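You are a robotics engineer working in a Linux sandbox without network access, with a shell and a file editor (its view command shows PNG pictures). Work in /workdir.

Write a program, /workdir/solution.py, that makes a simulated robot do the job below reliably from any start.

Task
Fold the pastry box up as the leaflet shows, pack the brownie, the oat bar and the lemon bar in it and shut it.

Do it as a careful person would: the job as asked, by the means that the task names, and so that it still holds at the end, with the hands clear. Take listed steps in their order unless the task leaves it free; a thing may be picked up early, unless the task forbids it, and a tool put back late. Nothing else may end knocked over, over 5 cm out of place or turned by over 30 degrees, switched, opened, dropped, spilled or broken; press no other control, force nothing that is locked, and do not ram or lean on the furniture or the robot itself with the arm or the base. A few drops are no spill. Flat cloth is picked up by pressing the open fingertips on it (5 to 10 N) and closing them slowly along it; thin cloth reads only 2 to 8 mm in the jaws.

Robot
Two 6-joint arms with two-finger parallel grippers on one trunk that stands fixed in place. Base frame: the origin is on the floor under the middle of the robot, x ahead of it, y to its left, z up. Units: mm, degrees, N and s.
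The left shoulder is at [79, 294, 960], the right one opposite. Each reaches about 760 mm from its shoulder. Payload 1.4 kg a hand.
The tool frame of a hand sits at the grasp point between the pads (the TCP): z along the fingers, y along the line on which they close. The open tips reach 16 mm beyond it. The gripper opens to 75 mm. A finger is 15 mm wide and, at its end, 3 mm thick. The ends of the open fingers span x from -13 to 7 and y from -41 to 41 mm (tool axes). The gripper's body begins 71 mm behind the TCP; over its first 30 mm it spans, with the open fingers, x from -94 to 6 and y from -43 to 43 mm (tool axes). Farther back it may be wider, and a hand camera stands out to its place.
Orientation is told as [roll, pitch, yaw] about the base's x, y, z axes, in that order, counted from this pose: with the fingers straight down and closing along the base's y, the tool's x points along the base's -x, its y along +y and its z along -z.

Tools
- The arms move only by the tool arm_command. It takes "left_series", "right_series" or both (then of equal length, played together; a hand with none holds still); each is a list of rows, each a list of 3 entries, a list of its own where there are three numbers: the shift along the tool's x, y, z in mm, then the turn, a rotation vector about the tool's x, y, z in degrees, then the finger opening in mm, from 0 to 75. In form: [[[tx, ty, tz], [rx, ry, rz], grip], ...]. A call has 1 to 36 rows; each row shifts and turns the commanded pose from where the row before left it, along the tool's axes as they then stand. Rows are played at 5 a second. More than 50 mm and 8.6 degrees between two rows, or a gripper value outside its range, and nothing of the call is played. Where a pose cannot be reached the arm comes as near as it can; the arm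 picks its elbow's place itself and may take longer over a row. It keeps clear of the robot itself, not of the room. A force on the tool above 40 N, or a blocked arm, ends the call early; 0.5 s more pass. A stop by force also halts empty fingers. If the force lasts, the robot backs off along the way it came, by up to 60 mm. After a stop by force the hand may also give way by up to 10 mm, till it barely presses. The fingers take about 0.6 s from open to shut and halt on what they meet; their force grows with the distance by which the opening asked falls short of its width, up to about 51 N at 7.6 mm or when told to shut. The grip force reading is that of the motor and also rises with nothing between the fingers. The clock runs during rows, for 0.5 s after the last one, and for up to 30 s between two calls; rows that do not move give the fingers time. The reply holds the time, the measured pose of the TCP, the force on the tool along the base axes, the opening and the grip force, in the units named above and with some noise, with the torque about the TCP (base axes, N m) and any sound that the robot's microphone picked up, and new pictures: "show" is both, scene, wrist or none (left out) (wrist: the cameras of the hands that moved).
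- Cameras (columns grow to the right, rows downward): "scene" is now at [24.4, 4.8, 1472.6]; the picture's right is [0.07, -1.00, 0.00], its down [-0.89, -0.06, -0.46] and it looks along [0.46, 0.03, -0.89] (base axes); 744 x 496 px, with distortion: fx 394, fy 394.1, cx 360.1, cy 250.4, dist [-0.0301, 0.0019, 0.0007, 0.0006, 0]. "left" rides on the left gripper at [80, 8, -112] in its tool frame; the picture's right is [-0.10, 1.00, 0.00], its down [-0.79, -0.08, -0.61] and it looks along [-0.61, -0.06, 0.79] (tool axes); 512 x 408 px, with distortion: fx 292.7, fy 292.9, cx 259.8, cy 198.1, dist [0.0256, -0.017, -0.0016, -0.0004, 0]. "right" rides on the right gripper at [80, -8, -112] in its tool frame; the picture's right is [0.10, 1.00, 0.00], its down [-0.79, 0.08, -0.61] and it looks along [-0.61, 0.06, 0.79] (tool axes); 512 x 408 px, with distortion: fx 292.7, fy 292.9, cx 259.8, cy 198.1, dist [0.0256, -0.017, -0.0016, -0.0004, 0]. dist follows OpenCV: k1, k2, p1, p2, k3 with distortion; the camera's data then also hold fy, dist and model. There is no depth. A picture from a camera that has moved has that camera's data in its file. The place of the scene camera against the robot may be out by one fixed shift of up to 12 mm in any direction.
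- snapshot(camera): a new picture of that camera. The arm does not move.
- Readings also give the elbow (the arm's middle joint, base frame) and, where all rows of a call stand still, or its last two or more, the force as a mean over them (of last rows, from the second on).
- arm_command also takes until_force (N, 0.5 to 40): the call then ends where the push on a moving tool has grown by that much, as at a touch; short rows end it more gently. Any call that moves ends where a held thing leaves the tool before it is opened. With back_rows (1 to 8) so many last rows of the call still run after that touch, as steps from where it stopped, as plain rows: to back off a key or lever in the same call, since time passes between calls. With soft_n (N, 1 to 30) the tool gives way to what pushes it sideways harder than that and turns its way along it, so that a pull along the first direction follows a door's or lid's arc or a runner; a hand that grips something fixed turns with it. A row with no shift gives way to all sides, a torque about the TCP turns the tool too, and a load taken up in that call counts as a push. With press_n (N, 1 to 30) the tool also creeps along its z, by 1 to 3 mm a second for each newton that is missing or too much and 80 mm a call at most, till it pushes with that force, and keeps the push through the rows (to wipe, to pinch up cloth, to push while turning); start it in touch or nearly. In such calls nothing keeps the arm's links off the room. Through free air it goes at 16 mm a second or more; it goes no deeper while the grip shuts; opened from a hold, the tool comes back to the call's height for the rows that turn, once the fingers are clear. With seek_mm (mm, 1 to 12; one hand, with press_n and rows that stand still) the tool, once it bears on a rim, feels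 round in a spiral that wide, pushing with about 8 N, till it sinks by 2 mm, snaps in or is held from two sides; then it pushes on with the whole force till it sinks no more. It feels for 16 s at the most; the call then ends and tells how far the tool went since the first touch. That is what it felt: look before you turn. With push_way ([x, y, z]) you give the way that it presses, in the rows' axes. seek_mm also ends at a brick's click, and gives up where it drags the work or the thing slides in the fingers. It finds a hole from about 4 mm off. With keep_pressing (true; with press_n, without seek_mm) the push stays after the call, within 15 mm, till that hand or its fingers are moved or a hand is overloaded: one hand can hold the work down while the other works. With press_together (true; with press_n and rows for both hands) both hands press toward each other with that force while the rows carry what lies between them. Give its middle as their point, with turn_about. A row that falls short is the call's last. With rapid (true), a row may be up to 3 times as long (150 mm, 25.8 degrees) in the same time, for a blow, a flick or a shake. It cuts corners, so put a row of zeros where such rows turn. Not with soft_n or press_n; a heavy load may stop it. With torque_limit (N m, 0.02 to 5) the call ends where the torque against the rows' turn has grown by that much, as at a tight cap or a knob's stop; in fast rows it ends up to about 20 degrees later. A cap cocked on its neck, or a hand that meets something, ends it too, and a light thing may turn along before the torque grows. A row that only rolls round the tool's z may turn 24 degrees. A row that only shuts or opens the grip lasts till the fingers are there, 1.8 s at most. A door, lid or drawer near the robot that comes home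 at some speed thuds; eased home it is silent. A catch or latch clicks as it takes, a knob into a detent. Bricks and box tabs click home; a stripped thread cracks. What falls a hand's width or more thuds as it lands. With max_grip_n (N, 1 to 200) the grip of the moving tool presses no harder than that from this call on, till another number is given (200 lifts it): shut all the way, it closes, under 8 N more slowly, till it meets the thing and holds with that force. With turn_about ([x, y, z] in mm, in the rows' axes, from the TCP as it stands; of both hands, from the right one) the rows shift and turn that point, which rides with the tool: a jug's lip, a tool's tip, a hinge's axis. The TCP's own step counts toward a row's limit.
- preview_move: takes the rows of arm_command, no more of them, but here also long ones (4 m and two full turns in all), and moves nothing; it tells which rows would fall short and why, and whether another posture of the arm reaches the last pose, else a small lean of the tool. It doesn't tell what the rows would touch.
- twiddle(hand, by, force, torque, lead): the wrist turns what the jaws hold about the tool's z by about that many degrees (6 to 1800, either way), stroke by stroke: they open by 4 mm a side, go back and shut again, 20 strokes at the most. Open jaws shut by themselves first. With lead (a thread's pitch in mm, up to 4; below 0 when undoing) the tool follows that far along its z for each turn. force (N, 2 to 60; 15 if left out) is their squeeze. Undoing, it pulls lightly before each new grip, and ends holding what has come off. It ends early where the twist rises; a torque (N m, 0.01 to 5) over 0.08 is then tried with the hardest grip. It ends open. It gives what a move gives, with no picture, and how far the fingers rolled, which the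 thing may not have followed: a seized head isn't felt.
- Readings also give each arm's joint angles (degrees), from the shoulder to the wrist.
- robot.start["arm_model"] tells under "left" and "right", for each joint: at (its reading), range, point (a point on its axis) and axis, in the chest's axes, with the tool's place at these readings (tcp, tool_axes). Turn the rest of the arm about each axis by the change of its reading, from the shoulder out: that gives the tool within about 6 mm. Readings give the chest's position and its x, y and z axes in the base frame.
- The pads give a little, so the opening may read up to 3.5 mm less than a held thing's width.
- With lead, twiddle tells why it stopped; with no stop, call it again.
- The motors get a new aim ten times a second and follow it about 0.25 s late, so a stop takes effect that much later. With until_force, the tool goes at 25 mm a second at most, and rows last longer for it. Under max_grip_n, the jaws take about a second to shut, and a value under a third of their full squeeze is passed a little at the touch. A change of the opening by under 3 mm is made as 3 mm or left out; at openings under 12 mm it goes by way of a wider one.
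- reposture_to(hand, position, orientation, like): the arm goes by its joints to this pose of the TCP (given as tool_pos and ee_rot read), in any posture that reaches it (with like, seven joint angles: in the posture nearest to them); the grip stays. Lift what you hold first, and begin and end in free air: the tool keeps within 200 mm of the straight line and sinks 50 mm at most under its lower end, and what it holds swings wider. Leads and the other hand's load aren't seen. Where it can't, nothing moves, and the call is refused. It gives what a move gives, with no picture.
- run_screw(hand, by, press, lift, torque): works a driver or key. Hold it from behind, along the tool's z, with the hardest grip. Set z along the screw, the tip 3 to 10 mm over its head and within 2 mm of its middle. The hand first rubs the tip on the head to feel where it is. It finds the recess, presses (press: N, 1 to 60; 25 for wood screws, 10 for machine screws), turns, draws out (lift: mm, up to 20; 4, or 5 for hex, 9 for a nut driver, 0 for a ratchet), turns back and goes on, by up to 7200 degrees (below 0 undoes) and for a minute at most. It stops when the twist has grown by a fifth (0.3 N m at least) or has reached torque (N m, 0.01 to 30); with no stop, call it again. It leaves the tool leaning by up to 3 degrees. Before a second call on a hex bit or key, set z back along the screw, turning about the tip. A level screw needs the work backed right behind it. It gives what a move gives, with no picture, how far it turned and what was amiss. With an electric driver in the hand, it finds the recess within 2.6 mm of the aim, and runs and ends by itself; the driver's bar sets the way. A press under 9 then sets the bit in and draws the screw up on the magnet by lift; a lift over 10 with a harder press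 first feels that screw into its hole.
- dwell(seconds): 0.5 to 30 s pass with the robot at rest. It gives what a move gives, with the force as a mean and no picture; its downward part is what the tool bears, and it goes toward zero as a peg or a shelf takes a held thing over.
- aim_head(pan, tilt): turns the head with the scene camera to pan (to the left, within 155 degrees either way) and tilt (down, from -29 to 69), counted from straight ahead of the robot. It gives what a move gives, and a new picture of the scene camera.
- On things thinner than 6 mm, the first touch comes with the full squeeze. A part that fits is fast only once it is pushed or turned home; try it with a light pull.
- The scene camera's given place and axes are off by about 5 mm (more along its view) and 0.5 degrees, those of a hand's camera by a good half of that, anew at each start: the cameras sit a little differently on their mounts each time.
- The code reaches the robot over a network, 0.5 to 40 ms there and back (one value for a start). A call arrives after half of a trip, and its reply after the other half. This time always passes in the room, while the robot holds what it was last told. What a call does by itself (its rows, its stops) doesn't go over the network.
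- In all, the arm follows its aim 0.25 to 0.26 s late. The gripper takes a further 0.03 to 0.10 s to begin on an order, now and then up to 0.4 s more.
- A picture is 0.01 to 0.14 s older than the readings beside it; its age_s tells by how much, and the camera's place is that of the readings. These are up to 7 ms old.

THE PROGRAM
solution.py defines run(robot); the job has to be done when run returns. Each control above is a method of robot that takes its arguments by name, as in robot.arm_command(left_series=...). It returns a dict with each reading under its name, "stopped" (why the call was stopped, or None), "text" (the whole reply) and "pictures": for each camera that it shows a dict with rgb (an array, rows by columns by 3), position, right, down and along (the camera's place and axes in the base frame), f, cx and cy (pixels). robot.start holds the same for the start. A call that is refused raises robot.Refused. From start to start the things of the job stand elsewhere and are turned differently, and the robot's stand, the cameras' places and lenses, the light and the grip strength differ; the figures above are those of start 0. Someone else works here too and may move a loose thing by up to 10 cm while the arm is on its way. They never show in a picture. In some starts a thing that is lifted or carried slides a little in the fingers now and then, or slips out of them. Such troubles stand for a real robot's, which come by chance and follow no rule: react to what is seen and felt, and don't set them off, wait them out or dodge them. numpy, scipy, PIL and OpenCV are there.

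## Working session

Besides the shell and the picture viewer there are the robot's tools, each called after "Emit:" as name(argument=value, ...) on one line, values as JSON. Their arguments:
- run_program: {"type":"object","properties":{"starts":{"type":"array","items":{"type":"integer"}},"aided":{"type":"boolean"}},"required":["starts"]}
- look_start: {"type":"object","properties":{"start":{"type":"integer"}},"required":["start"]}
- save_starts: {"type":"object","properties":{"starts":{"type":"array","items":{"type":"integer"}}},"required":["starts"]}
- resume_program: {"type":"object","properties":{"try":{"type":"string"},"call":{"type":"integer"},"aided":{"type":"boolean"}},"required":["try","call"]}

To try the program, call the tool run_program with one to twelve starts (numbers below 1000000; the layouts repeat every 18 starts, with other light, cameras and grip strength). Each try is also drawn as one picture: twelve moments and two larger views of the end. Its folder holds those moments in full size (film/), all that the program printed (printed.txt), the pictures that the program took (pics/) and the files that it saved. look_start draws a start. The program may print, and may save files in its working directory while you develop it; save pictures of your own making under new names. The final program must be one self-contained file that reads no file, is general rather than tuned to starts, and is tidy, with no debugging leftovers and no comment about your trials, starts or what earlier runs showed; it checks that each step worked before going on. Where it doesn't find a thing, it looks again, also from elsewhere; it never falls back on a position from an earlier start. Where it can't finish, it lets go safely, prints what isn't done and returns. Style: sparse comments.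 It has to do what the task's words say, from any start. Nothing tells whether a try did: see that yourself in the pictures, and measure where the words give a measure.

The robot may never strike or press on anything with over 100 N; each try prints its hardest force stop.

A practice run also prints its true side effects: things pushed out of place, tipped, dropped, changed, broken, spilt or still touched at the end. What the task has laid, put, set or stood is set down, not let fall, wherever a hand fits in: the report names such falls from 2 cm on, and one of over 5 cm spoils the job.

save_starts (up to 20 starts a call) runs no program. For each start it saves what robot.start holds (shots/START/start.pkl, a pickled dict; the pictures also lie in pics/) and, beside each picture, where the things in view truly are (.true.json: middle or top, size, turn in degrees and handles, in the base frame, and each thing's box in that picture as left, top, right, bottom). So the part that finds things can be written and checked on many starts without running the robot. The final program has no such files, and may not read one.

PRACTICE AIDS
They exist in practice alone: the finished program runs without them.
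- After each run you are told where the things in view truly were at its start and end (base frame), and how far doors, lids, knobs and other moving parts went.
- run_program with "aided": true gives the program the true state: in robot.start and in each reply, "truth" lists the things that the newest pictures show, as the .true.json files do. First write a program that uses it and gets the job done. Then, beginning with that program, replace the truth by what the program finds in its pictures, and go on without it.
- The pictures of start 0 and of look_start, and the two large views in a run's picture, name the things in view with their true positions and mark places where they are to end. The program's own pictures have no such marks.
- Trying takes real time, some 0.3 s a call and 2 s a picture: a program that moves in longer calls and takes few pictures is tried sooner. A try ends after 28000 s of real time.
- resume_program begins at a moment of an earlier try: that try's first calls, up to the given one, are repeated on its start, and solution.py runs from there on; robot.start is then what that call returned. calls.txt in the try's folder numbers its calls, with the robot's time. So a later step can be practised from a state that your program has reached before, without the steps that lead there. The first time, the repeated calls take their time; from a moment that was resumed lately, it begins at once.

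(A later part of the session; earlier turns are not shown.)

```bash
cd /workdir && cat src/f_rig.py src/g_survey.py; cat dev.py build.py off.py solution.py
```

```text
# ---------------------------------------------------------------- moving the robot

class Stopped(Failed):
    pass


class Slipped(Failed):
    pass


def read_pose(reading, side):
    R = Rotation.from_euler('xyz', reading[side + '_ee_rot'], degrees=True).as_matrix()
    return frame(reading[side + '_tool_pos'], R) @ DOWN


class Hand:
    """Keeps an arm's aim and translates between true and read poses."""
    # Unknowns: joint offsets, joint give under weight, the arm's base, the camera's mount.
    USUAL = np.array([0] * 6 + [0.03, 0.12, 0.32, 0.05] + [0, 0, 0, 0.15, -0.5] + [0] * 6, float)
    SPREAD = np.array([1, 1, 1, 2.5, 2.5, 2.5] + [0.05, 0.12, 0.12, 0.15] + [14, 12, 5, 0.4, 0.5] + [3, 3, 5, 0.3, 0.3, 0.3])

    def __init__(self, side, reading):
        self.side = side
        self.command = read_pose(reading, side)
        self.lens = inv(self.command) @ View(reading['pictures'][side]).told
        self.grip = float(np.clip(reading[side + '_opening'], 0, 75))
        self.adopt(np.zeros(len(self.SPREAD)))

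    def adopt(self, errors):
        self.errors = errors
        x = errors + self.USUAL
        root = frame(shoulder_of(self.side))
        self.offset, self.flex = x[:6], np.r_[0, x[6:10], 0]
        self.base = root @ nudge(np.r_[x[10:15], 0]) @ inv(root)
        self.mount = self.lens @ nudge(x[15:])

    def bend(self, q):
        return self.offset + self.flex * gravity_levers(self.side, q)

    def joints(self, T):
        return joints_for(self.side, inv(self.base) @ T)

    def pose(self, q):
        return self.base @ skeleton(self.side, q)[0]

    def true(self, read):
        q = joints_for(self.side, read)
        return self.pose(q + self.bend(q))

    def as_read(self, T):
        q = self.joints(T)
        if (q[..., 2] < FORE_BEND + 3).any():
            raise Failed(f'the {self.side} hand cannot reach that far')
        return skeleton(self.side, q - self.bend(q - self.bend(q)))[0]

    def spheres(self, T, opening):
        return apply(self.base, arm_spheres(self.side, self.joints(T), opening))

    @property
    def aim(self):
        return self.true(self.command)


class Rig:
    def __init__(self, robot):
        self.robot, self.reading = robot, robot.start
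        self.hands = {side: Hand(side, robot.start) for side in SIDE}
        self.head_shift, self.head_error = np.eye(4), np.eye(4)
        self.heard = ''

    def pose(self, side):
        return self.hands[side].true(read_pose(self.reading, side))

    def opening(self, side):
        return self.reading[side + '_opening']

    def squeeze(self, side):
        return self.reading[side + '_gripper_force']

    def spheres(self, side):
        return self.hands[side].spheres(self.pose(side), self.opening(side))

    def play(self, paths, grips=None, carrying=False, **options):
        """Plays true poses, one a row; a grip is one number or one a row. Short lists stay at their last entry."""
        paths = {side: join(path) for side, path in paths.items()}
        grips = {side: np.atleast_1d((grips or {}).get(side, hand.grip)).clip(0, 75) for side, hand in self.hands.items()}
        count = max(len(a) for a in (*paths.values(), *grips.values()))

        def filled(a):
            return a[np.arange(count).clip(0, len(a) - 1)]

        aims = {side: filled(paths.get(side, join(hand.aim))) for side, hand in self.hands.items()}
        grips = {side: filled(grips[side]) for side in SIDE}
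        if arm_gap(*(self.hands[side].spheres(aims[side], grips[side]) for side in SIDE)).min() < -3:
            raise Failed('the arms would meet')
        commands = {side: self.hands[side].as_read(aims[side]) for side in SIDE}
        sides, done = list(paths), 0
        for _ in range(count + 3):
            done = self.play_some(sides, commands, grips, done, options)
            why = self.reading['stopped']
            if why and 'left the tool' not in why:
                raise Stopped(why)
            if why and carrying:
                raise Slipped(why)
            if why:
                sides, done = list(SIDE), min(done, count - 1)
            if done >= count:
                return

    def play_some(self, sides, commands, grips, first, options):
        """Sends one call's worth of rows from first on, and tells with which row to go on."""
        series, source = {side: [] for side in sides}, []
        last = {side: self.hands[side].command for side in sides}
        for i in range(first, len(commands[sides[0]])):
            parts = max(steps_between(last[side], commands[side][i], 49, 8.5) for side in sides)
            if source and len(source) + parts > 36:
                break
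            for side in sides:
                way = blend(last[side], commands[side][i], np.arange(parts + 1) / parts)
                series[side] += [[list(d[:3]), list(d[3:]), float(grips[side][i])] for d in twist(inv(way[:-1]) @ way[1:])]
                last[side] = commands[side][i]
            source += [i] * parts
        self.reading = self.robot.arm_command(**{side + '_series': series[side] for side in sides}, **options)
        self.heard += self.reading.get('heard') or ''
        row = re.search(r'row (\d+)', self.reading['stopped'] or '')
        i = source[min(int(row[1]), len(source)) - 1] if row else source[-1]
        for side in sides:
            self.hands[side].command, self.hands[side].grip = commands[side][i], float(grips[side][i])
        if self.reading['stopped']:
            self.forget_aims()
        return i + 1

    def forget_aims(self):
        for side, hand in self.hands.items():
            hand.command = read_pose(self.reading, side)

    def go(self, side, path, grip=None, force=None, point=TIP, **options):
        """Moves one hand; force is what its point is to press with."""
        path = path if force is None else leaning(side, path, force, point)
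        self.play({side: path}, None if grip is None else {side: grip}, **options)

    def set_grip(self, side, opening, rows=3, **options):
        self.go(side, self.hands[side].aim, [opening] * rows, **options)

    def wait(self, seconds):
        self.reading = self.robot.dwell(seconds=seconds)
        self.heard += self.reading.get('heard') or ''

    def settle(self, side):
        """In free air: brings a hand that was held back onto its aim."""
        command = self.hands[side].command
        distance, angle = apart(command, read_pose(self.reading, side))
        if distance > 4.5 or angle > 1.8:
            orientation = Rotation.from_matrix((command @ DOWN)[:3, :3]).as_euler('xyz', degrees=True)
            try:
                self.reading = self.robot.reposture_to(hand=side, position=list(origin(command)), orientation=list(orientation),
                                                       like=self.reading[side + '_joint angles'])
            except self.robot.Refused as refusal:
                self.hands[side].command = read_pose(self.reading, side)
                raise Failed(f'the {side} hand is held back: {refusal}')

    def view(self, camera):
        view = View(self.reading['pictures'][camera])
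        view.arms = [self.spheres(side) for side in SIDE]
        if camera == 'scene':
            view.T = self.head_shift @ view.told @ self.head_error
        else:
            view.read = read_pose(self.reading, camera)
            view.T = self.pose(camera) @ self.hands[camera].mount
        return view

    def look(self, camera):
        self.reading = {**self.reading, 'pictures': self.robot.snapshot(camera=camera)['pictures']}
        return self.view(camera)

    def turn_head(self, pan, tilt):
        self.reading = self.robot.aim_head(pan=pan, tilt=tilt)
        return self.view('scene')


# ---------------------------------------------------------------- keeping clear
# A margin is zero where something gets too tight; it counts about one for each millimetre to spare.

ROOMY = 25
ARMS_APART = 35


class Mover(Rig):
    """Knows where things stand and moves the hands round them."""

    def __init__(self, robot):
        super().__init__(robot)
        self.blocks, self.cakes, self.box, self.angles = [], {}, None, {}
        self.busy = set()

    def room_gap(self, P, radii):
        return np.min([(block.distance(P) - radii).min(-1) for block in self.blocks] + [np.full(P.shape[:-2], 999)], 0)

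    def cake_gap(self, P, radii, but=None):
        gaps = [(cake_block(name, T).distance(P) - radii).min(-1) for name, T in self.cakes.items() if name != but]
        return np.min(gaps + [np.full(P.shape[:-2], 999)], 0)

    def margin(self, side, T, opening=0, box=None, angles=None, touch=(), other=None, tips=False):
        """How much room an arm has. Its fingers may meet the panels or the cake in touch, its very tips all panels."""
        hand = self.hands[side]
        q = hand.joints(T)
        read = q - hand.bend(q)
        panels = {} if box is None else {name: box @ pose for name, pose in unfold(angles).items()
                                         if (apply(pose, PANELS[name].outline)[..., 2] > 8).any() or (origin(box)[..., 2] > TABLE + 5).any()}
        shape = np.broadcast_shapes(q.shape[:-1], np.shape(opening), *(p.shape[:-2] for p in panels.values()),
                                    () if other is None else other.shape[:-2])
        margin = np.broadcast_to(3 * (slack(read) - 2), shape).copy()
        ok = margin > -20
        margin[~ok] -= 60

        def each(a, axes):
            return np.broadcast_to(a, shape + np.shape(a)[np.ndim(a) - axes:])[ok]

        if not ok.any():
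            return margin
        S = apply(hand.base, arm_spheres(side, each(q, 1), each(opening, 0)))
        believed = arm_spheres(side, each(read, 1), each(opening, 0))
        cake = next((name for name in touch if name in CAKES), None)
        first = 0 if tips else TIPS
        gaps = [margin[ok], self.room_gap(S, RADII) - 8, 2 * self.cake_gap(S, RADII, cake) - 4,
                3 * (S[:, FINGERS:, 2] - RADII[FINGERS:] - TABLE - CARD).min(1)]
        if tips:
            gaps.append(1.5 * (S[:, :FINGERS, 2] - RADII[:FINGERS] - TABLE - CARD).min(1))
        for P, spare in ((S, 3), (believed, 8)):
            gaps += [2 * ((block.distance(P[:, :-3]) - RADII[:-3]).min(1) - spare) for block in (CHEST, NECK)]
        for name, pose in panels.items():
            start = FINGERS if name in touch else first
            block = Block(each(pose, 2), PANELS[name].low, PANELS[name].high)
            gaps.append(3 * (block.distance(S[:, start:-4]) - RADII[start:-4]).min(1))
        if other is not None:
            gaps.append(arm_gap(S, each(other, 2)) - ARMS_APART)
        margin[ok] = np.min(gaps, 0)
        return margin

    def free_margin(self, side, T, opening):
        return self.margin(side, T, opening, self.box, self.angles, other=self.spheres(OTHER[side]), tips=True)

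    def find_way(self, start, goal, margin, travel, spread, bias=0):
        """A path of numbers from start to goal that keeps its margin, with the margin at each point.

        travel tells how many millimetres a step in the numbers comes to.
        """
        ends = margin(np.array([start, goal]))
        length = travel(goal - start)

        def ways(x, count):
            t = np.linspace(0, 1, count)[:, None]
            bumps = np.stack([np.interp(t, (0, 0.25, 0.75, 1), k) for k in ((0, 1, 0, 0), (0, 0, 1, 0))])
            return start + t * (goal - start) + (x.reshape(len(x), 2, 1, -1) * bumps).sum(1)

        def lack(way):
            gone = np.cumsum(travel(np.diff(way, axis=1, prepend=way[:, :1])), 1)
            left = gone[:, -1:] - gone
            wanted = np.minimum(ROOMY, np.minimum(ends[0] - 2 + 0.3 * gone, ends[1] - 2 + 0.3 * left))
            return np.maximum(wanted - margin(way), 0), gone[:, -1]

        def score(x):
            short, gone = lack(ways(x, count))
            return -short.max(1) - short.mean(1) - (gone - length) / 100

        best, dense = np.zeros(2 * len(start)), int(length / 8) + 30
        for count, wide in ((int(length / 30) + 12, 0.6), (int(length / 15) + 20, 1.5), (dense, 1)):
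            if lack(ways(best[None], dense))[0].max() < (3 if wide < 1 else 12):
                break
            centre = np.tile(bias * np.ones(len(start)), 2) if wide != 1 else best
            best, _ = search(score, centre, np.tile(spread, 2) * wide, 100, 14, enough=-3)
        way = ways(best[None], dense)[0]
        margins = margin(way)
        if margins.min() < min(0, ends.min() - 6):
            raise Failed('found no free way')
        return way, margins

    def paced(self, way, margins, travel, fastest=45):
        """Picks rows from a dense path: short ones where it is tight."""
        tight = np.min([np.pad(margins, 3, 'edge')[i:i + len(margins)] for i in range(7)], 0)
        clock = np.cumsum(travel(np.diff(way, axis=0, prepend=way[:1])) / np.clip(1.4 * tight, 10, fastest) + 1e-6)
        ticks = np.linspace(0, clock[-1], math.ceil(clock[-1]) + 1)[1:]
        return np.array([np.interp(ticks, clock, column) for column in way.T]).T

    def fly(self, side, T, opening=None):
        """Takes a free hand to T."""
        hand = self.hands[side]
        opening = hand.grip if opening is None else opening
        widest = max(opening, hand.grip)

        def travel(dq):
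            return norm(dq * (8, 6, 7, 5, 4.5, 5))

        way, margins = self.find_way(hand.joints(hand.aim), hand.joints(T), lambda q: self.free_margin(side, hand.pose(q), widest),
                                     travel, vec(14, 14, 16, 22, 14, 20), vec(0, -4, -5, 9, 0, 0))
        self.go(side, join(hand.pose(self.paced(way, margins, travel)), T, T), opening)
        self.settle(side)

    def stand_aside(self, side, points=None, avoid=None):
        """Parks a free hand where it hides none of the points and keeps away from the spheres in avoid."""
        hand = self.hands[side]
        bearing, radius, height, pitch = combinations(np.arange(-80, 71, 10), (150, 210, 280), (190, 250, 330), (0, 25)).T
        tips = shoulder_of(side) * (1, 1, 0) + vec(radius * cosd(bearing), radius * sind(bearing), TABLE + height)
        T = join(hand.aim, tip_at(tips, bearing, pitch))
        S = hand.spheres(T, 30)
        cost = 3 * np.maximum(ROOMY + 5 - self.free_margin(side, T, 30), 0) + norm(S - S[0]).mean(1) / 40
        cost[0] -= 8
        if avoid is not None:
            cost += 2 * np.maximum(ARMS_APART + 45 - arm_gap(S[:, None], avoid.reshape(-1, len(RADII), 3)).min(1), 0)
        if points is not None:
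            cost += [100 * hidden_by(centres, origin(self.eye), points).mean() for centres in S]
        if cost.argmin():
            self.fly(side, T[cost.argmin()], 0)
# ---------------------------------------------------------------- calibration on the flat blank

def finger_tip(view, guess):
    """The pixel of a dark fingertip that points up in the picture, in front of the card."""
    u, v = np.round(guess).astype(int)
    patch = cv2.GaussianBlur(view.rgb[v - 22:v + 30, u - 26:u + 27, 0].astype(np.float32), (0, 0), 0.6)
    bright, dark = np.median(patch[:20]), np.percentile(patch[-10:], 8)
    if dark > 0.65 * bright:
        return None
    cover = np.clip((bright - patch) / (bright - dark), 0, 1)
    solid = cv2.morphologyEx((cover > 0.5).astype(np.uint8), cv2.MORPH_OPEN, np.ones((3, 3), np.uint8))
    _, labels = cv2.connectedComponents(solid)
    low = labels[-1][labels[-1] > 0]
    if not len(low):
        return None
    finger = labels == np.bincount(low).argmax()
    top = np.flatnonzero(finger.any(1))[0]
    cover *= cv2.dilate(finger.astype(np.uint8), np.ones((5, 5), np.uint8))
    width = cover.sum(1)
    if not 4 < top < 38 or width[top + 3] > 12:
        return None
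    row = np.interp(2.5, np.maximum.accumulate(width[top - 3:top + 4]), np.arange(top - 3, top + 4))
    rows = slice(top, top + 3)
    column = (cover[rows] * np.arange(53)).sum() / cover[rows].sum()
    return vec(u - 26 + column, v - 22 + row)


def see_tips(hand, view, T, opening):
    """Fingertips that stand out against the card; T is the camera's pose in the box frame."""
    seen = []
    for point in [vec(6, 0, 16)] if opening < 4 else [vec(6, s * (opening / 2 + 0.9), 16) for s in (1, -1)]:
        guess = view.pixels(point, hand.lens)
        pixel = finger_tip(view, guess)
        around = view.rays(guess + lattice((-28, 0, 28), (-24, 0, 28))[:, :2], T)
        if pixel is not None and np.isfinite(card_distance(origin(T), around, {})).sum() > 7:
            seen.append((view, point, pixel))
    return seen


def fit_arm(hand, shots, tips):
    """Fits the arm's errors to camera poses (read pose, true pose, whitening) and fingertips (view, point, pixel)."""
    read, seen, whiten = (np.array(column) for column in zip(*shots))

    def errors(x):
        hand.adopt(x)
        poses = whiten @ twist(inv(seen) @ hand.true(read) @ hand.mount)[..., None]
        pixels = [(view.pixels(point, hand.mount) - pixel) / 0.8 for view, point, pixel in tips]
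        return np.concatenate([poses.ravel(), *pixels, x / hand.SPREAD])

    fit = least_squares(errors, hand.errors, loss='soft_l1', f_scale=3, x_scale=hand.SPREAD, max_nfev=10)
    hand.adopt(fit.x)
    return np.median(abs(fit.fun[:6 * len(shots)]))


class Surveyor(Mover):
    """Finds the things in the room and calibrates the cameras and arms on the blank."""

    def survey(self):
        views = [self.view('scene')]
        rests = {'left': tip_at(vec(250, 380, 950), 15), 'right': tip_at(vec(200, -170, 950), 43)}
        for side in SIDE:
            self.fly(side, rests[side], 0)
        views = [self.turn_head(pan, 58) for pan in (40, 0)][::-1] + views
        self.eye = views[0].T
        for _ in range(4):
            self.map_room(views)
            self.clear_view(self.workspace())
            views = [self.look('scene')] + views
            if not self.calibrate_head(views[0]):
                continue
            self.map_room(views)
            before = self.box
            calibrated = all([self.calibrate_arm(side) for side in SIDE])
            views = [self.look('scene')] + views[1:]
            after, _, share, _ = fit_box(views[:1], before, {})
            if calibrated and share > 0.6 and apart(before, after)[0] < 1.5 and apart(before, after)[1] < 0.4:
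                return self.anchor(views)
        raise Failed('could not calibrate on the blank')

    def workspace(self):
        return apply(self.table, lattice(np.arange(-350, 541, 45), np.arange(20, 440, 45)))

    def clear_view(self, points):
        points = points[~CHEST.hides(origin(self.eye), points)]
        for side in SIDE:
            if side not in self.busy:
                self.stand_aside(side, points)

    def map_room(self, views):
        for view in views:
            view.T = self.head_shift @ view.told @ self.head_error
        self.box = fit_box(views[:1], find_box(views, {}), {}, reaches=(12, 8, 4, 3))[0]
        plan = Plan(views)
        self.table, self.grey = find_table(plan, self.box)
        self.leaflet = find_leaflet(plan, origin(views[0].T), self.table, self.grey)
        self.blocks = furniture(self.table) + [leaflet_block(self.leaflet)]
        self.see_cakes(views, CAKES)

    def see_cakes(self, views, names):
        """Notes where these cakes lie on the table and gives those that were seen."""
        def allowed(P):
            Q, eye = apply(inv(self.table), P), origin(views[0].T)
            ok = (abs(Q[..., 0]) < TABLE_SIZE[0] / 2) & (Q[..., 1] > 0) & (Q[..., 1] < 520) & ~self.blocks[-1].hides(eye, P, 10)
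            eye, into = apply(inv(self.box), eye), apply(inv(self.box), P[ok])
            ok[ok] = card_distance(eye, unit(into - eye), self.angles) > 2000
            return ok

        found = {name: find_cake(views, name, self.grey, allowed) for name in names}
        found = {name: T for name, (T, filled) in found.items() if filled > 0.5}
        self.cakes.update(found)
        return found

    def calibrate_head(self, view):
        """Fits the scene camera's error and the blank's place to one picture of the blank."""
        box = fit_box([view], find_box([view], {}), {}, reaches=(12, 8, 4, 3))[0]
        T, whiten, count = locate_camera(view, inv(box) @ view.T, (4, 3))

        def errors(x):
            seen = box @ move(x[0], x[1], 0) @ turn(Z, x[2]) @ T
            return np.r_[whiten @ twist(inv(seen) @ view.told @ nudge(x[3:])), x[3:] / (7, 7, 9, 0.5, 0.5, 0.5)]

        if count >= 120:
            self.head_error = nudge(least_squares(errors, np.zeros(9)).x[3:])
        return count >= 120

    def calibration_poses(self, side, count):
        """Free poses from which the hand's camera sees much of the blank, as different as may be."""
        spots = apply(self.box, lattice((-90, -30, 30, 90), range(-200, 330, 50), 75))[:, None]
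        swivel, pitch, roll = np.array([(0, 0, 0), (55, 0, 0), (-55, 0, 0), (0, 35, 0), (30, 10, 28), (-30, 10, -28)]).T
        T = tip_at(spots, heading(side, spots) + swivel, pitch, roll).reshape(-1, 4, 4)
        camera, ray = apply(T, (80, 0, -112)), T[:, :3, :3] @ vec(-0.35, 0, 0.94)
        centre = camera + ray * (TABLE - camera[:, 2:]) / ray[:, 2:]
        x, y, _ = apply(inv(self.box), centre).T
        T = T[(self.free_margin(side, T, 75) > 24) & (abs(x) < 70) & (y > -150) & (y < 230) & (centre[:, 0] > 215)]
        if len(T) == 0:
            return T
        q = self.hands[side].joints(T) * (2, 2, 1, 1, 1, 0.5)
        chosen = [norm(q - q.mean(0)).argmin()]
        while len(chosen) < min(count, len(T)):
            chosen.append(norm(q[:, None] - q[chosen]).min(1).argmax())
        return T[sorted(chosen, key=lambda i: q[i, 5])]

    def calibrate_arm(self, side):
        hand, shots, tips, misfit = self.hands[side], [], [], np.inf
        for i, pose in enumerate(self.calibration_poses(side, 10)):
            self.fly(side, pose, 75 * (i % 2))
            view = self.look(side)
            T, whiten, count = locate_camera(view, inv(self.box) @ view.T)
            if count >= 60:
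                shots.append((view.read, self.box @ T, whiten))
                tips += see_tips(hand, view, T, self.opening(side))
                misfit = fit_arm(hand, shots, tips)
        self.stand_aside(side, self.workspace())
        self.note('calibrated', side, len(shots), len(tips), misfit, hand.errors)
        return len(shots) >= 5 and len(tips) >= 2 and misfit < 1.2

    def anchor(self, views):
        """Moves the scene camera's frame onto the robot's, as the arms tell it."""
        shift = np.mean([hand.errors[10:12] for hand in self.hands.values()], 0)
        for hand in self.hands.values():
            hand.adopt(np.r_[hand.errors[:10], hand.errors[10:12] - shift, hand.errors[12:]])
        self.head_shift = move(*-shift, 0)
        self.map_room(views)

    def note(self, *words):
        pass
# development wrapper: call counter, truth, checkpoints
import sys,pickle,os,time
sys.path.insert(0,'/workdir')
import core
from core import *
np.set_printoptions(precision=1,suppress=True,linewidth=200)
class Counted:
    def __init__(s,robot,n=0): s.r=robot; s.n=n; s.start=robot.start; s.Refused=robot.Refused; s.truth={}; s.fresh=[]; s.take(robot.start)
    def take(s,r):
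        for t in r.get('truth') or []: s.truth[t['name'].replace('pastry box ','')]=t
        if r.get('truth'): s.fresh=[t['name'].replace('pastry box ','') for t in r['truth']]
    def __getattr__(s,k):
        f=getattr(s.r,k)
        def g(**a):
            s.n+=1; r=f(**a); s.take(r)
            if k=='reposture_to': print('  [%d] RESYNC'%s.n,a['hand'])
            for k2 in r:
                if not k2.startswith(('left','right','chest','head pan','time','text','pictures','truth','stop','taken')) or (k2=='stopped' and r[k2]): print('  [%d]'%s.n,k2,str(r[k2])[:110])
            for l in r['text'].split('\n'):
                if l.split(':')[0] not in r and 'joints allow' not in l and l.strip(): print('  [%d] TEXT'%s.n,l[:200])
            return r
        return g
def fmt(w):
    if isinstance(w,np.ndarray) and w.shape==(4,4): return '(%.1f %.1f %.0f y%.1f)'%(*origin(w)-(0,0,740),yaw_of(w))
    if isinstance(w,dict): return '{'+' '.join(f'{k}={fmt(v)}' for k,v in w.items())+'}'
    return '%.1f'%w if isinstance(w,(float,np.floating)) else str(w)
def note(s,*w): print('[%d]'%s.robot.n,*map(fmt,w),flush=True)
core.Surveyor.note=note
def save(name,J):
    r,rd=J.robot,J.reading; J.robot=None; J.reading={k:v for k,v in rd.items() if k!='pictures'}
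    pickle.dump((r.n,J.__dict__,r.truth),open(name+'.pkl','wb')); J.robot,J.reading=r,rd; print('CHECKPOINT',name,'call',r.n)
def load(path,robot,cls=None):
    n,d,truth=pickle.load(open(f'/workdir/runs/{path}.pkl','rb')); cls=cls or getattr(core,'Job',Surveyor); J=cls.__new__(cls); J.__dict__.update(d); J.robot=Counted(robot,n); J.robot.truth={**truth,**J.robot.truth}; return J
def quiet(J): J.robot.aim_head(pan=150,tilt=-25)
import glob,sys
src='\n\n'.join(open(f).read() for f in sorted(glob.glob('/workdir/src/*.py')))
open('/workdir/core.py','w').write(src)
if len(sys.argv)>1: open('/workdir/solution.py','w').write(src)
# offline helpers
import sys,pickle,json,glob,time
from core import *
np.set_printoptions(precision=1,suppress=True,linewidth=170)
def arms_of(r): return [arm_spheres(s,np.delete(np.array(r[s+'_joint angles'],float),2),r[s+'_opening']) for s in SIDE]
def shot(s):
    if s<18:
        st=pickle.load(open(f'shots/{s}/start.pkl','rb')); pics=[st['pictures']['scene']]; r=st; tr=json.load(open(f'shots/{s}/pics/000_scene.true.json'))['things']
    else:
        d=pickle.load(open(sorted(glob.glob(f'runs/*_start{s}/survey.pkl'))[-1],'rb')); pics=[p for p,t in d['views']]; r=d['reading']; tr=[x for p,t in d['views'] for x in t]
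    vs=[View(p) for p in pics]
    for v in vs: v.arms=arms_of(r)
    return vs,{x['name']:x for x in tr}
def up_img(a): return np.ascontiguousarray(np.swapaxes(a,0,1)[::-1,::-1])
def px(plan,P): 
    u=(np.asarray(P)[...,:2]-plan.points[0,0,:2])/plan.CELL; h,w=plan.seen.shape; return np.round(vec(h-1-u[...,1],w-1-u[...,0])).astype(np.int32)
def tile(ims,cols,name='v/a.png'):
    ims=list(ims)+[np.zeros_like(ims[0])]*(-len(ims)%cols); cv2.imwrite(name,np.vstack([np.hstack(ims[i:i+cols]) for i in range(0,len(ims),cols)]))
import sys; sys.path.insert(0,'/workdir')
from dev import *
def run(robot):
    J=Surveyor(Counted(robot)); t=time.time()
    try:
        J.survey()
        tr=J.robot.truth; J.note('box',J.box,tr['pastry box']['centre'],tr['pastry box']['yaw'],'table',J.table,'leaflet',inv(J.table)@J.leaflet@up(740),'shift',origin(J.head_shift),'cpu',time.process_time(),time.time()-t)
        J.note({k[0]:origin(T)[:2]-tr[k]['centre'][:2] for k,T in J.cakes.items()},[fmt(J.pose(k)) for k in SIDE])
        save('surveyed',J)
    finally: quiet(J)
```

```bash
cd /workdir && cat old/w.py
```

```text
from dev import *
from phys import tbox,now
import re
GIVE=vec(0.3,0.19,0.24,3.0,3.3,4.0)
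def leaning(side,T,force,point=TIP):
    q=joints_for(side,T)
    if q is None: return T
    p=apply(T,point)
    lever=np.array([apply(skeleton(side,q+d)[0],point)-p for d in np.eye(6)*0.01])/math.radians(0.01)/1000
    return skeleton(side,q+GIVE*(lever@force))[0]
def chest_gap(S):
    d=np.c_[np.maximum(S[:,0]-169,0),np.maximum(abs(S[:,1])-380,0),np.maximum(np.maximum(800-S[:,2],S[:,2]-860),0)]
    return float((np.linalg.norm(d,axis=1)-S[:,3]).min())
BASE={k:np.eye(4) for k in SIDE}
JOINT_LO[2]=30
def room(side,T): return slack(side,BASE[side]@T)
def margin(side,T,w=60):
    T=BASE[side]@T; s=slack(side,T)
    if s<0: return s-50
    return min(3*(s-2),chest_gap(arm_spheres(side,T,w)[:-2]))
def eased(side,T):
    p=apply(T,TIP); a=np.cross(unit((p-(60,300*SIDE[side],0))*(1,1,0)),Z)
    for t in range(0,45,2):
        U=about(p,a,t)@T
        if room(side,U)>3: return U
    return T
def play(self,paths,grips=None,**options):
    count=max(len(p) for p in paths.values()); rows={}
    for side,path in paths.items():
        hand=self.hands[side]; grip=(grips or {}).get(side,hand.grip); grip=list(grip) if np.ndim(grip) else [grip]
        rows[side]=[(T,hand.as_read(T),float(np.clip(grip[min(i,len(grip)-1)],0,75))) for i,T in enumerate(path+path[-1:]*(count-len(path)))]
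    worst=999
    for i in list(range(0,count,3))+[count-1]:
        S=[arm_spheres(s,rows[s][i][0] if s in paths else self.aim[s],self.hands[s].grip) for s in SIDE]
        if S[0] is not None and S[1] is not None: worst=min(worst,gap(*S))
    if worst<15: print('   GAP',round(worst))
    if worst<-3: raise Failed('arms collide')
    done=0
    while done<count:
        series={s+'_series':[] for s in paths}; source=[]; last={s:self.hands[s].command for s in paths}
        for i in range(done,count):
            parts=max(steps_between(last[s],rows[s][i][1],49,8.5) for s in paths)
            if len(source)+parts>36 and source: break
            for s in paths:
                d=blend(np.eye(4),inv(last[s])@rows[s][i][1],1); steps=[blend(np.eye(4),d,k/parts) for k in range(parts+1)]
                for a,b in zip(steps,steps[1:]):
                    e=inv(a)@b; series[s+'_series'].append([e[:3,3].tolist(),rotvec(e[:3,:3]).tolist(),rows[s][i][2]])
                last[s]=rows[s][i][1]
            source+=[i]*parts
        self.reading=self.robot.arm_command(**series,**options); why=self.reading['stopped']; i=source[-1]
        if why:
            m=re.search(r'row (\d+)',why); i=source[min(int(m.group(1)),len(source))-1] if m else i
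        for s in paths:
            self.aim[s],self.hands[s].command,self.hands[s].grip=rows[s][i]
            if why: self.hands[s].command,self.aim[s]=read_pose(self.reading,s),self.pose(s)
        for s in SIDE:
            if why and s not in paths:
                h=self.hands[s]; h.command=read_pose(self.reading,s); paths=dict(paths,**{s:[]}); rows[s]=[(self.aim[s],h.as_read(self.aim[s]),h.grip)]*(count+2)
        if why and 'left the tool' not in why:
            if 'until_force' in options: return False
            raise Failed(why)
        done=min(i+1,count-1) if why else i+1
    return True
Rig.play=play
def resync(rig,side):
    h=rig.hands[side]; d=inv(h.command)@read_pose(rig.reading,side)
    if np.linalg.norm(d[:3,3])>4 or np.linalg.norm(rotvec(d[:3,:3]))>1.5:
        print('   RESYNC',side,d[:3,3],rotvec(d[:3,:3]))
        rig.reading=rig.robot.reposture_to(hand=side,position=h.command[:3,3].tolist(),orientation=Rotation.from_matrix(h.command[:3,:3]@DOWN).as_euler('xyz',degrees=True).tolist(),like=rig.reading[side+'_joint angles'])
def park_at(side): return tip_at((260,300*SIDE[side],980),attitude(0))
class Crease:
    def __init__(s,name,h,u,reach,span):
        s.name,s.h0,s.u,s.reach,s.span=name,vec(*h,1.5),vec(*u,0),reach,span; s.a=np.cross(s.u,Z); s.put(0,1)
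    def put(s,along,flip):
        s.h=s.h0+along*s.a; s.flip=flip; s.R=attitude(math.degrees(math.atan2(s.u[1],s.u[0]))+90*flip); s.out=np.sign(s.R[:,1]@s.u); return s
    def at(s,angle,r,n=0): return s.h+rot(s.a,angle)@(r*s.u+n*Z)
    def jaws(s,inner,lean,w,skew=0):
        S=rot(s.a,lean); return tip_at(inner+S@s.u*w/2,S@s.R@rot(Y,skew))
    def inner(s,w): return TIP-s.out*Y*(w/2+1.5)
CR={c.name:c for c in [Crease('right side',(91.3,0),(1,0),55.3,60),Crease('left side',(-91.3,0),(-1,0),55.3,60),
    Crease('inner wall',(0,-158.5),(0,-1),53.5,20),Crease('right lid wing',(86.8,260),(1,0),47.4,35),Crease('left lid wing',(-86.8,260),(-1,0),47.4,35),
    Crease('lid flap',(0,334),(0,1),47.6,50)]}
class Job:
    log=False
    def __init__(s,rig):
        s.rig=rig; s.safe=95; s.busy=set()
        for k in SIDE: BASE[k]=inv(rig.hands[k].base)
    def see(s,tag=''):
        s.box=tbox(s.rig,tag); return s.box
    def ang(s,side,*names):
        s.rig.look(side); r=s.rig.robot
        if any(n not in r.fresh for n in names): s.rig.look('scene')
        v=[round(r.truth[n]['now'],1) for n in names]; return v[0] if len(v)==1 else v
    def opening(s,side): return s.rig.reading[side+'_opening']
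    def squeeze_force(s,side): return s.rig.reading[side+'_gripper_force']
    def force(s,side): return s.box[:3,:3].T@s.rig.reading[side+'_ft_force']
    def where(s,side): return inv(s.box)@s.rig.pose(side)
    def world(s,side,T,force=None,point=TIP):
        return s.box@T if force is None else leaning(side,s.box@T,s.box[:3,:3]@force,point)
    def go(s,side,poses,grip=None,force=None,point=TIP,**o):
        forces=force if np.ndim(force)==2 else [force]*len(poses)
        try: return s.rig.play({side:[s.world(side,T,f,point) for T,f in zip(poses,forces)]},None if grip is None else {side:grip},**o)
        finally:
            if s.log and OTHER[side] in s.busy: print('     H',s.rig.robot.n,s.force(OTHER[side]),apply(s.where(OTHER[side]),toe),'A',s.force(side),(s.where(side)-poses[-1])[:3,3])
    def rise(s,side,back=0):
        rig=s.rig
        if back: rig.play({side:[eased(side,T) for T in rig.line(side,rig.aim[side]@frame((0,0,-back)),step=15)]})
        up=TABLE+s.safe-apply(rig.aim[side],TIP)[2]
        if up>0: rig.play({side:[eased(side,T) for T in rig.line(side,shifted(rig.aim[side],up*Z),step=20)]})
    def fly(s,side,T,grip=None):
        o=OTHER[side]
        if o not in s.busy and np.linalg.norm((s.rig.aim[o]-park_at(o))[:3,3])>20: s.park(o)
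        rig=s.rig; T=s.box@T; up=max(TABLE+s.safe-apply(T,TIP)[2],0); s.rise(side)
        over=eased(side,shifted(T,up*Z)); rig.play({side:[eased(side,U) for U in rig.swing(side,over,TABLE+s.safe)]+[over]*2},None if grip is None else {side:grip}); resync(rig,side)
        rig.play({side:[eased(side,shifted(T,z*Z)) for z in list(np.arange(up,20,-15))[1:]+[z for z in (20,12,7,3) if z<up]]+[T]})
    def park(s,side):
        s.rise(side); s.rig.play({side:s.rig.swing(side,park_at(side),TABLE+s.safe)}); resync(s.rig,side)
    def choose(s,c,fold):
        best=[]
        for side in SIDE:
            for flip in (1,-1):
                for along in np.linspace(-c.span,c.span,5):
                    c.put(along,flip); w=c.reach+8
                    m0=min(margin(side,s.box@c.jaws(c.at(0,0),0,x),x) for x in (3,w))
                    if m0<0: continue
                    if fold:
                        for g in (0,-12,12,-24,24,-36,36):
                            m=min([m0]+[margin(side,s.box@c.jaws(c.at(90+l,15),l,3,g),3) for l in (0,30,62)])
                            best.append((min(m,25)-abs(along)/20-abs(g)/4,side,along,flip,g,m))
                    else:
                        lean=max([0]+[l for l in (23,31,39,47,55,59) if min(margin(side,s.box@c.jaws(c.at(0,0),k,w-8)) for k in (l/2,l))>8])
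                        best.append((min(m0,25)-abs(along)/20+lean,side,along,flip,lean,m0))
        _,side,along,flip,g,m=max(best); c.put(along,flip); print('  choose',c.name,side,along,flip,g,round(m))
        if m<0: raise Failed('no way')
        return side,g
    def angle(s,side,c):
        return round(sum(s.ang(side,'inner wall','wall top')),1) if c.name=='inner wall' else s.ang(side,c.name)
    def pinch(s,side,c,A0,top,G=14,P=22,at=1.0,rate=0.25,hold=4):
        w=c.reach*cosd(A0)-at
        def pose(th,w=w): return c.jaws(c.at(th,at,1.5),th-math.degrees(2.7/w),w)
        s.fly(side,shifted(pose(0,w+7),3*Z),w+7)
        print('  pinch',c.name,'err',(s.where(side)-shifted(pose(0,w+7),3*Z))[:3,3],end=' ')
        s.go(side,[shifted(pose(0,w+7),1.5*Z)]+[pose(0,w+7)]*7,force=[-P*Z*min(1,k/5) for k in range(8)])
        s.go(side,[pose(0,w+4)]+[pose(0)]*5,w-7,force=-P*Z,max_grip_n=G); th=0
        print('from %.1f w %.1f o %.1f g %.0f F'%(A0,w,s.opening(side),s.squeeze_force(side)),s.force(side),end=' ')
        while th<top and s.squeeze_force(side)>2.5:
            nx=min(top,th+(7 if th==0 else 4)); fs=np.arange(th,nx+0.01,1 if th==0 else rate)[1:]
            s.rig.play({side:[s.world(side,pose(f),-P*Z,TIP+(c.inner(w)-TIP)*min(1,f/3)) for f in fs]}); th=nx
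            if th%8==7 or s.squeeze_force(side)<2.5: print('%d:%.1f/%.0f'%(th,s.opening(side),s.squeeze_force(side)),end=' ')
        if s.squeeze_force(side)>2.5:
            s.rig.robot.dwell(seconds=hold); print('top',s.angle(side,c),s.force(side),end=' ')
            back=np.arange(th,th*0.45,-3); s.go(side,[pose(f) for f in back],force=-P*Z,point=c.inner(w)); th=back[-1]
        s.go(side,[pose(th),shifted(pose(th),3*Z)]); s.rig.set_grip(side,w+10); s.rise(side,35)
        A=s.angle(side,c); print('set',A); return A
    def lift(s,c,want=27,A=0):
        for k in range(6):
            s.see(); side,lean=s.choose(c,False)
            A=s.pinch(side,c,A,min(lean,67-round(A)),rate=0.25 if A<10 else 0.5)
            if A>=want: return A
        raise Failed('lift')
    def squeeze(s,side,c,A0,P=12):
        w=min(71,c.reach*cosd(A0)+9); base=c.at(0,-1.5,1.5)
        s.fly(side,shifted(c.jaws(base,0,w),3*Z),w+3)
        s.go(side,[c.jaws(base,0,w)]*4,force=[-P*Z*k/3 for k in range(4)],point=c.inner(w))
        ws=list(np.linspace(w,3,int(w/3.2)))
        s.rig.play({side:[s.world(side,c.jaws(base,0,x),-P*Z,c.inner(x)) for x in ws+[3,3]]},{side:ws},max_grip_n=30)
        print('  squeeze',c.name,s.ang(side,c.name),'o',s.opening(side),end=' ')
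    def fold(s,c,A0,top=152,hold=8,rho=15):
        s.see(); side,g=s.choose(c,True); s.squeeze(side,c,A0)
        s.go(side,[c.jaws(c.at(90,r,3),0,6) for r in (3,8,rho)]+[c.jaws(c.at(90,rho,3),0,6,g*k/6) for k in range(7)],6)
        face=lambda th: c.jaws(c.at(th,rho,1.5),th-90,3,g)
        s.go(side,[face(90)]*4,0,max_grip_n=200)
        ths=np.linspace(90,top,16); s.go(side,[face(t) for t in ths],force=[-Z*(1+(t-90)/20) for t in ths]); s.rig.robot.dwell(seconds=hold)
        print('top',s.ang(side,c.name),'hand',math.degrees(math.acos(-s.where(side)[2,2])).__round__(1),end=' ')
        s.go(side,[face(t) for t in np.linspace(top,88,12)]); s.rig.set_grip(side,30); s.rise(side)
        A=s.ang(side,c.name); print('set',A); return A
    def spot(s,side,p,pitch=0,dyaw=0):
        P=apply(s.box,vec(p[0],p[1],3)); return inv(s.box)@tip_at(P,attitude(heading(side,P)+dyaw,pitch),toe if pitch else TIP)
    def slide(s,target,spots,N=8):
        T={side:s.spot(side,p) for side,p in spots.items()}
        for side in T:
            s.fly(side,shifted(T[side],3*Z),0); s.busy.add(side); s.go(side,[T[side]]*4,force=[-N*Z*k/3 for k in range(4)])
        n=max(4,int(max(np.linalg.norm(((target-s.box)@T[k])[:3,3]) for k in T)/3)); paths={}
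        for side in T:
            way=unit(((target-s.box)@T[side])[:3,3]); home=s.box@T[side]
            paths[side]=[leaning(side,frame((blend(s.box,target,k/n)@T[side])[:3,3],home[:3,:3]),-N*Z+0.5*N*way) for k in range(n+1)]
            paths[side]+=[frame((target@T[side])[:3,3]+z*Z,home[:3,:3]) for z in (0,5)]
        s.rig.play(paths)
        s.busy.clear()
        for side in T: s.park(side)

    # ---- two hands
    def holder(s,side,others,spots):
        best=None
        for p in spots:
            for pitch,dy in ((0,0),(0,50),(0,-50),(15,0),(30,0),(42,0)):
                T=s.spot(side,p,pitch,dy); W=s.box@T; m=margin(side,W,0)
                if m<5: continue
                S=arm_spheres(side,BASE[side]@W,0); S[:,:3]=apply(inv(BASE[side]),S[:,:3])
                g=min(gap(S,o) for o in others); wall=gap(hand_spheres(T,0),s.walls)
                score=min(g-35,m,3*wall,20)-np.hypot(*p)/25-pitch/20
                if best is None or score>best[0]: best=score,T,(p,pitch,dy,round(g),round(m),round(wall))
        return best
    def press(s,side,T,N=20):
        s.fly(side,shifted(T,3*Z),0); s.go(side,[T]*7,force=[-N*Z*min(1,k/5) for k in range(7)],point=toe); s.held=T; s.busy.add(side)
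        print('  press',side,s.force(side),end=' ')
    def unpress(s,side):
        s.go(side,[s.held,shifted(s.held,3*Z)]); s.busy.discard(side); s.park(side)
    def spheres(s,side,T,w):
        S=arm_spheres(side,BASE[side]@s.box@T,w); S[:,:3]=apply(inv(BASE[side]),S[:,:3]); return S
    def pair(s,variants,spots):
        found=[]
        for key,side,path,ws,cost in variants:
            pick=np.linspace(0,len(path)-1,5).astype(int)
            m=min(margin(side,s.box@path[i],ws[i]) for i in pick)
            if m>3: found.append((min(m,20)-cost,key,side,[s.spheres(side,path[i],ws[i]) for i in pick[::2]]))
        found.sort(key=lambda f:-f[0]); best=None
        for side in SIDE:
            for score,key,_,S in [f for f in found if f[2]==side][:4]:
                h=s.holder(OTHER[side],S,spots)
                if h and (best is None or score+2*h[0]>best[0]): best=score+2*h[0],key,side,h
        print('  pair',best[1],best[2],round(best[0]),best[3][2]); return best[1],best[2],best[3][1]
    def ear_pose(s,sx,sy,flip,sig,al,r=34,depth=14,pitch=0):
        u=vec(sx*cosd(sig),0,sind(sig)); n=vec(-sx*sind(sig),0,cosd(sig)); d=sy*Y*cosd(al)+n*sind(al)
        x=flip*d; R=np.array([x,np.cross(-u,x),-u]).T@rot(Y,pitch)
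        return tip_at(vec(sx*91.3,sy*93.5,1.5)+u*(53.3-depth)+d*r,R)
    def ear(s,sx,sy,top=142,lean=83):
        lr='right' if sx>0 else 'left'; name=lr+(' back ear' if sy>0 else ' front ear'); s.see()
        sig,a0=now(s.rig,lr+' side'),now(s.rig,name)
        als=np.linspace(a0,top,int((top-a0)/6)+2)
        def path(flip,pitch): return [s.ear_pose(sx,sy,flip,np.interp(a,(a0,a0+20),(sig,min(sig,lean))),a,pitch=pitch) for a in als]
        variants=[((flip,pitch),side,path(flip,pitch),[3]*len(als),abs(pitch)/4) for side in SIDE for flip in (1,-1) for pitch in (0,15,-15)]
        spots=[(x,y) for x in (-50,0,50) for y in (-125,-70,-20,30,80,125,180,240)]
        key,side,H=s.pair(variants,spots); s.press(OTHER[side],H); P=path(*key)
        s.fly(side,P[0],30); s.go(side,[P[0]]*4,0,max_grip_n=200); print(name,s.ang(side,name,lr+' side'),'o',s.opening(side),end=' ')
        n=len(P)*6//10
        s.go(side,P[:n]); print(s.ang(side,name,lr+' side'),round(als[n-1]),'err',(s.where(side)-P[n-1])[:3,3],end=' ')
        s.go(side,P[n:]); s.rig.robot.dwell(seconds=8); print('top',s.ang(side,name,lr+' side'),'err',(s.where(side)-P[-1])[:3,3],'o',s.opening(side),s.force(side),end=' ')
        s.go(side,[p for p,a in zip(P,als) if a>80][::-1]); s.rig.set_grip(side,24); s.rise(side); print('set',s.ang(side,name,lr+' side'))
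        s.park(side); s.unpress(OTHER[side])
    def chain(s,c,th,phi,r,n=0):
        d=lambda t: rot(c.a,t)@c.u
        return vec(c.h[0],-96.7,1.5)+55.3*d(th)+6.5*d((th+phi)/2)+r*d(phi)+n*d(phi+90)
    def front_paths(s,c,tilt=-25,rho=(26,34,42)):
        lift=[c.jaws(s.chain(c,t,90,35,1.5),0,3) for t in np.arange(0,90.1,4.5)]
        key=np.array([(-190,78,0,45),(-100,88,0,45),(-80,86,-12,58),(-66,78,-25,58),(-60,66,-25,48),(-59,56,-20,42.5),(-59,42,-8,40),(-59,25,0,39.5),(-59,9,0,39.5)],float)
        rows=np.vstack([np.linspace(a,b,n,endpoint=False) for a,b,n in zip(key,key[1:],(11,5,5,4,4,5,5,4))]+[key[-1:]])
        return lift,[c.jaws(vec(c.h[0],y,z),l,w) for y,z,l,w in rows],list(rows[:,3])
    def front(s):
        c=CR['inner wall']; s.see(); variants=[]; N=('front wall','wall top','inner wall')
        for flip in (1,-1):
            for along in (0,):
                lift,sweep,ws=s.front_paths(c.put(along,flip))
                path=[c.jaws(c.at(0,0),0,50),lift[-1],sweep[0],sweep[25],sweep[-1]]
                variants+=[((along,flip),side,path,[50,3,60,50,10],abs(along)/10) for side in SIDE]
        key,side,H=s.pair(variants,[(x,y) for x in (-45,0,45) for y in (20,40,60)]); c.put(*key); s.press(OTHER[side],H)
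        lift,sweep,ws=s.front_paths(c)
        s.squeeze(side,c,now(s.rig,'inner wall')); s.go(side,[c.jaws(c.at(0,-1.5,1.5),0,3)]*4,0,max_grip_n=200); print(s.ang(side,*N),s.opening(side))
        s.go(side,[c.jaws(c.at(90,r,3),0,6) for r in (3,8,15,25,35)],6); s.go(side,[lift[0]]*4,0,max_grip_n=200)
        push=lambda ths,F=4: np.array([F*(Y*sind(t)+Z*cosd(t))*min(1,t/20) for t in ths])
        s.go(side,lift,force=push(np.arange(0,90.1,4.5),2.5)); print('90:',s.ang(side,*N),'err',(s.where(side)-lift[-1])[:3,3])
        deep=lambda th,lean,r=1.5: c.jaws(s.chain(c,th,th,-6.5)+rot(c.a,lean)@(r*Z+1.5*Y),lean,3)
        s.go(side,[deep(90,0,r) for r in (41,41,41,30,20,10,4,1.5,1.5)],7,force=2*Y); s.go(side,[deep(90,0)]*4,0,force=2*Y)
        print('deep',s.ang(side,*N),'err',(s.where(side)-deep(90,0))[:3,3],s.opening(side))
        down=[deep(t,(90-t)/5) for t in np.arange(90,4,-5)]
        s.go(side,down[:9],force=-2*Y); print('half',s.ang(side,*N),s.opening(side))
        s.go(side,down[9:],force=-4*Z); s.rig.robot.dwell(seconds=5); print('down',s.ang(side,*N),'err',(s.where(side)-down[-1])[:3,3],s.opening(side))
        up=[deep(t,17) for t in np.arange(5,91,5)]
        s.go(side,up,force=push(np.arange(5,91,5),2.5)); s.rig.robot.dwell(seconds=4); print('up',s.ang(side,*N),'err',(s.where(side)-up[-1])[:3,3],s.opening(side))
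        s.go(side,[deep(t,(t-50)*0.4) for t in np.arange(90,49,-5)]); s.rig.set_grip(side,50); s.safe=140; s.rise(side); print('set',s.ang(side,*N)); saveJ('fw2',s); print(side,key)
        s.sweep(side,c)
    def sweep(s,side,c):
        N=('front wall','wall top','inner wall'); lift,sweep,ws=s.front_paths(c); s.safe=140
        s.fly(side,sweep[0],ws[0]); last=0
        fs=np.array([-Z*np.interp(i,(21,30,38,43),(0,6,8,3)) for i in range(len(sweep))])
        for n in (17,22,26,30,35,40,len(sweep)):
            s.go(side,sweep[last:n],ws[last:n],force=fs[last:n]); last=n
            print('  ',n,s.ang(side,*N),'err',(s.where(side)-sweep[n-1])[:3,3],'o',s.opening(side),round(ws[n-1],1),'g',s.squeeze_force(side),s.force(side))
        for w0,w1 in ((39.5,28),(28,18),(18,10),(10,3)):
            w=np.linspace(w0,w1,5); P=[c.jaws(vec(c.h[0],-98.4+max(x,9.5),9),0,max(x,9.5)) for x in w]; s.go(side,P,list(w))
            print('  ',w1,s.ang(side,*N),'err',(s.where(side)-P[-1])[:3,3],'o',s.opening(side),'g',s.squeeze_force(side),s.force(side))
        saveJ('closed2',s)
        s.rig.set_grip(side,24); print('  open',s.ang(side,*N)); s.safe=95; s.park(side); s.unpress(OTHER[side])
    walls=np.array([(x,y,z,2) for x in (-92,92) for y in range(-150,151,15) for z in (25,55)]+[(x,-205,32,2) for x in range(-85,86,17)]+[(x,y,55,2) for x in (-75,-60,-45,-33,33,45,60,75) for y in (-94,94)],float)
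def saveJ(name,J): save(name,J.rig,J.box,{k:v for k,v in J.__dict__.items() if k in ('busy','held','safe')})
def loadJ(name,robot):
    rig,box,*d=load(name,robot); J=Job(rig); J.box=box; J.__dict__.update(*d); return J
def tilted(t): return about(vec(0,-98.2,0),X,t)
def wall_grip(flip=1,along=0,z=25,g=0): return CR['inner wall'].put(0,flip).jaws(vec(along,-88.7,z),0,9.5,g)
def flap_grip(th,flip,along=0,g=0,rho=15):
    c=CR['lid flap'].put(along,flip); return c.jaws(c.at(th,rho,1.5),th-90,3,g)
def go2(J,paths,grips=None,forces={},**o):
    n=max(len(p) for p in paths.values())
    return J.rig.play({k:[J.world(k,T,forces[k][i] if k in forces else None) for i,T in enumerate(p)] for k,p in paths.items()},grips,**o)
def wing_grip(A,sx,al,r=32,depth=20,skew=0):
    name='far wing' if sx>0 else 'near wing'
    R=np.array([-sx*X,np.cross(-Y,-sx*X),-Y]).T@rot(Y,skew)
    return folded(dict(A,**{name:al}),name)@tip_at(vec(sx*(86.8+r),328.4-0.39*r-depth,1.5),R)
def pusher(b,l,lean,r=150,off=0,g=0,flip=-1):
    c=CR['lid flap'].put(0,flip); return c.jaws(apply(folded(dict(back=b,lid=l),'lid'),(0,151.9+r,-off)),-lean,0,g)
def keys(K,ns):
    K=np.array(K,float); return np.vstack([np.linspace(a,b,n,endpoint=False) for a,b,n in zip(K,K[1:],ns)]+[K[-1:]])
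def adopt(J,robot,n):
    J.rig.reading=robot.start; J.rig.robot.n=n
    for k,h in J.rig.hands.items(): h.command=read_pose(robot.start,k); J.rig.aim[k]=J.rig.pose(k)
```

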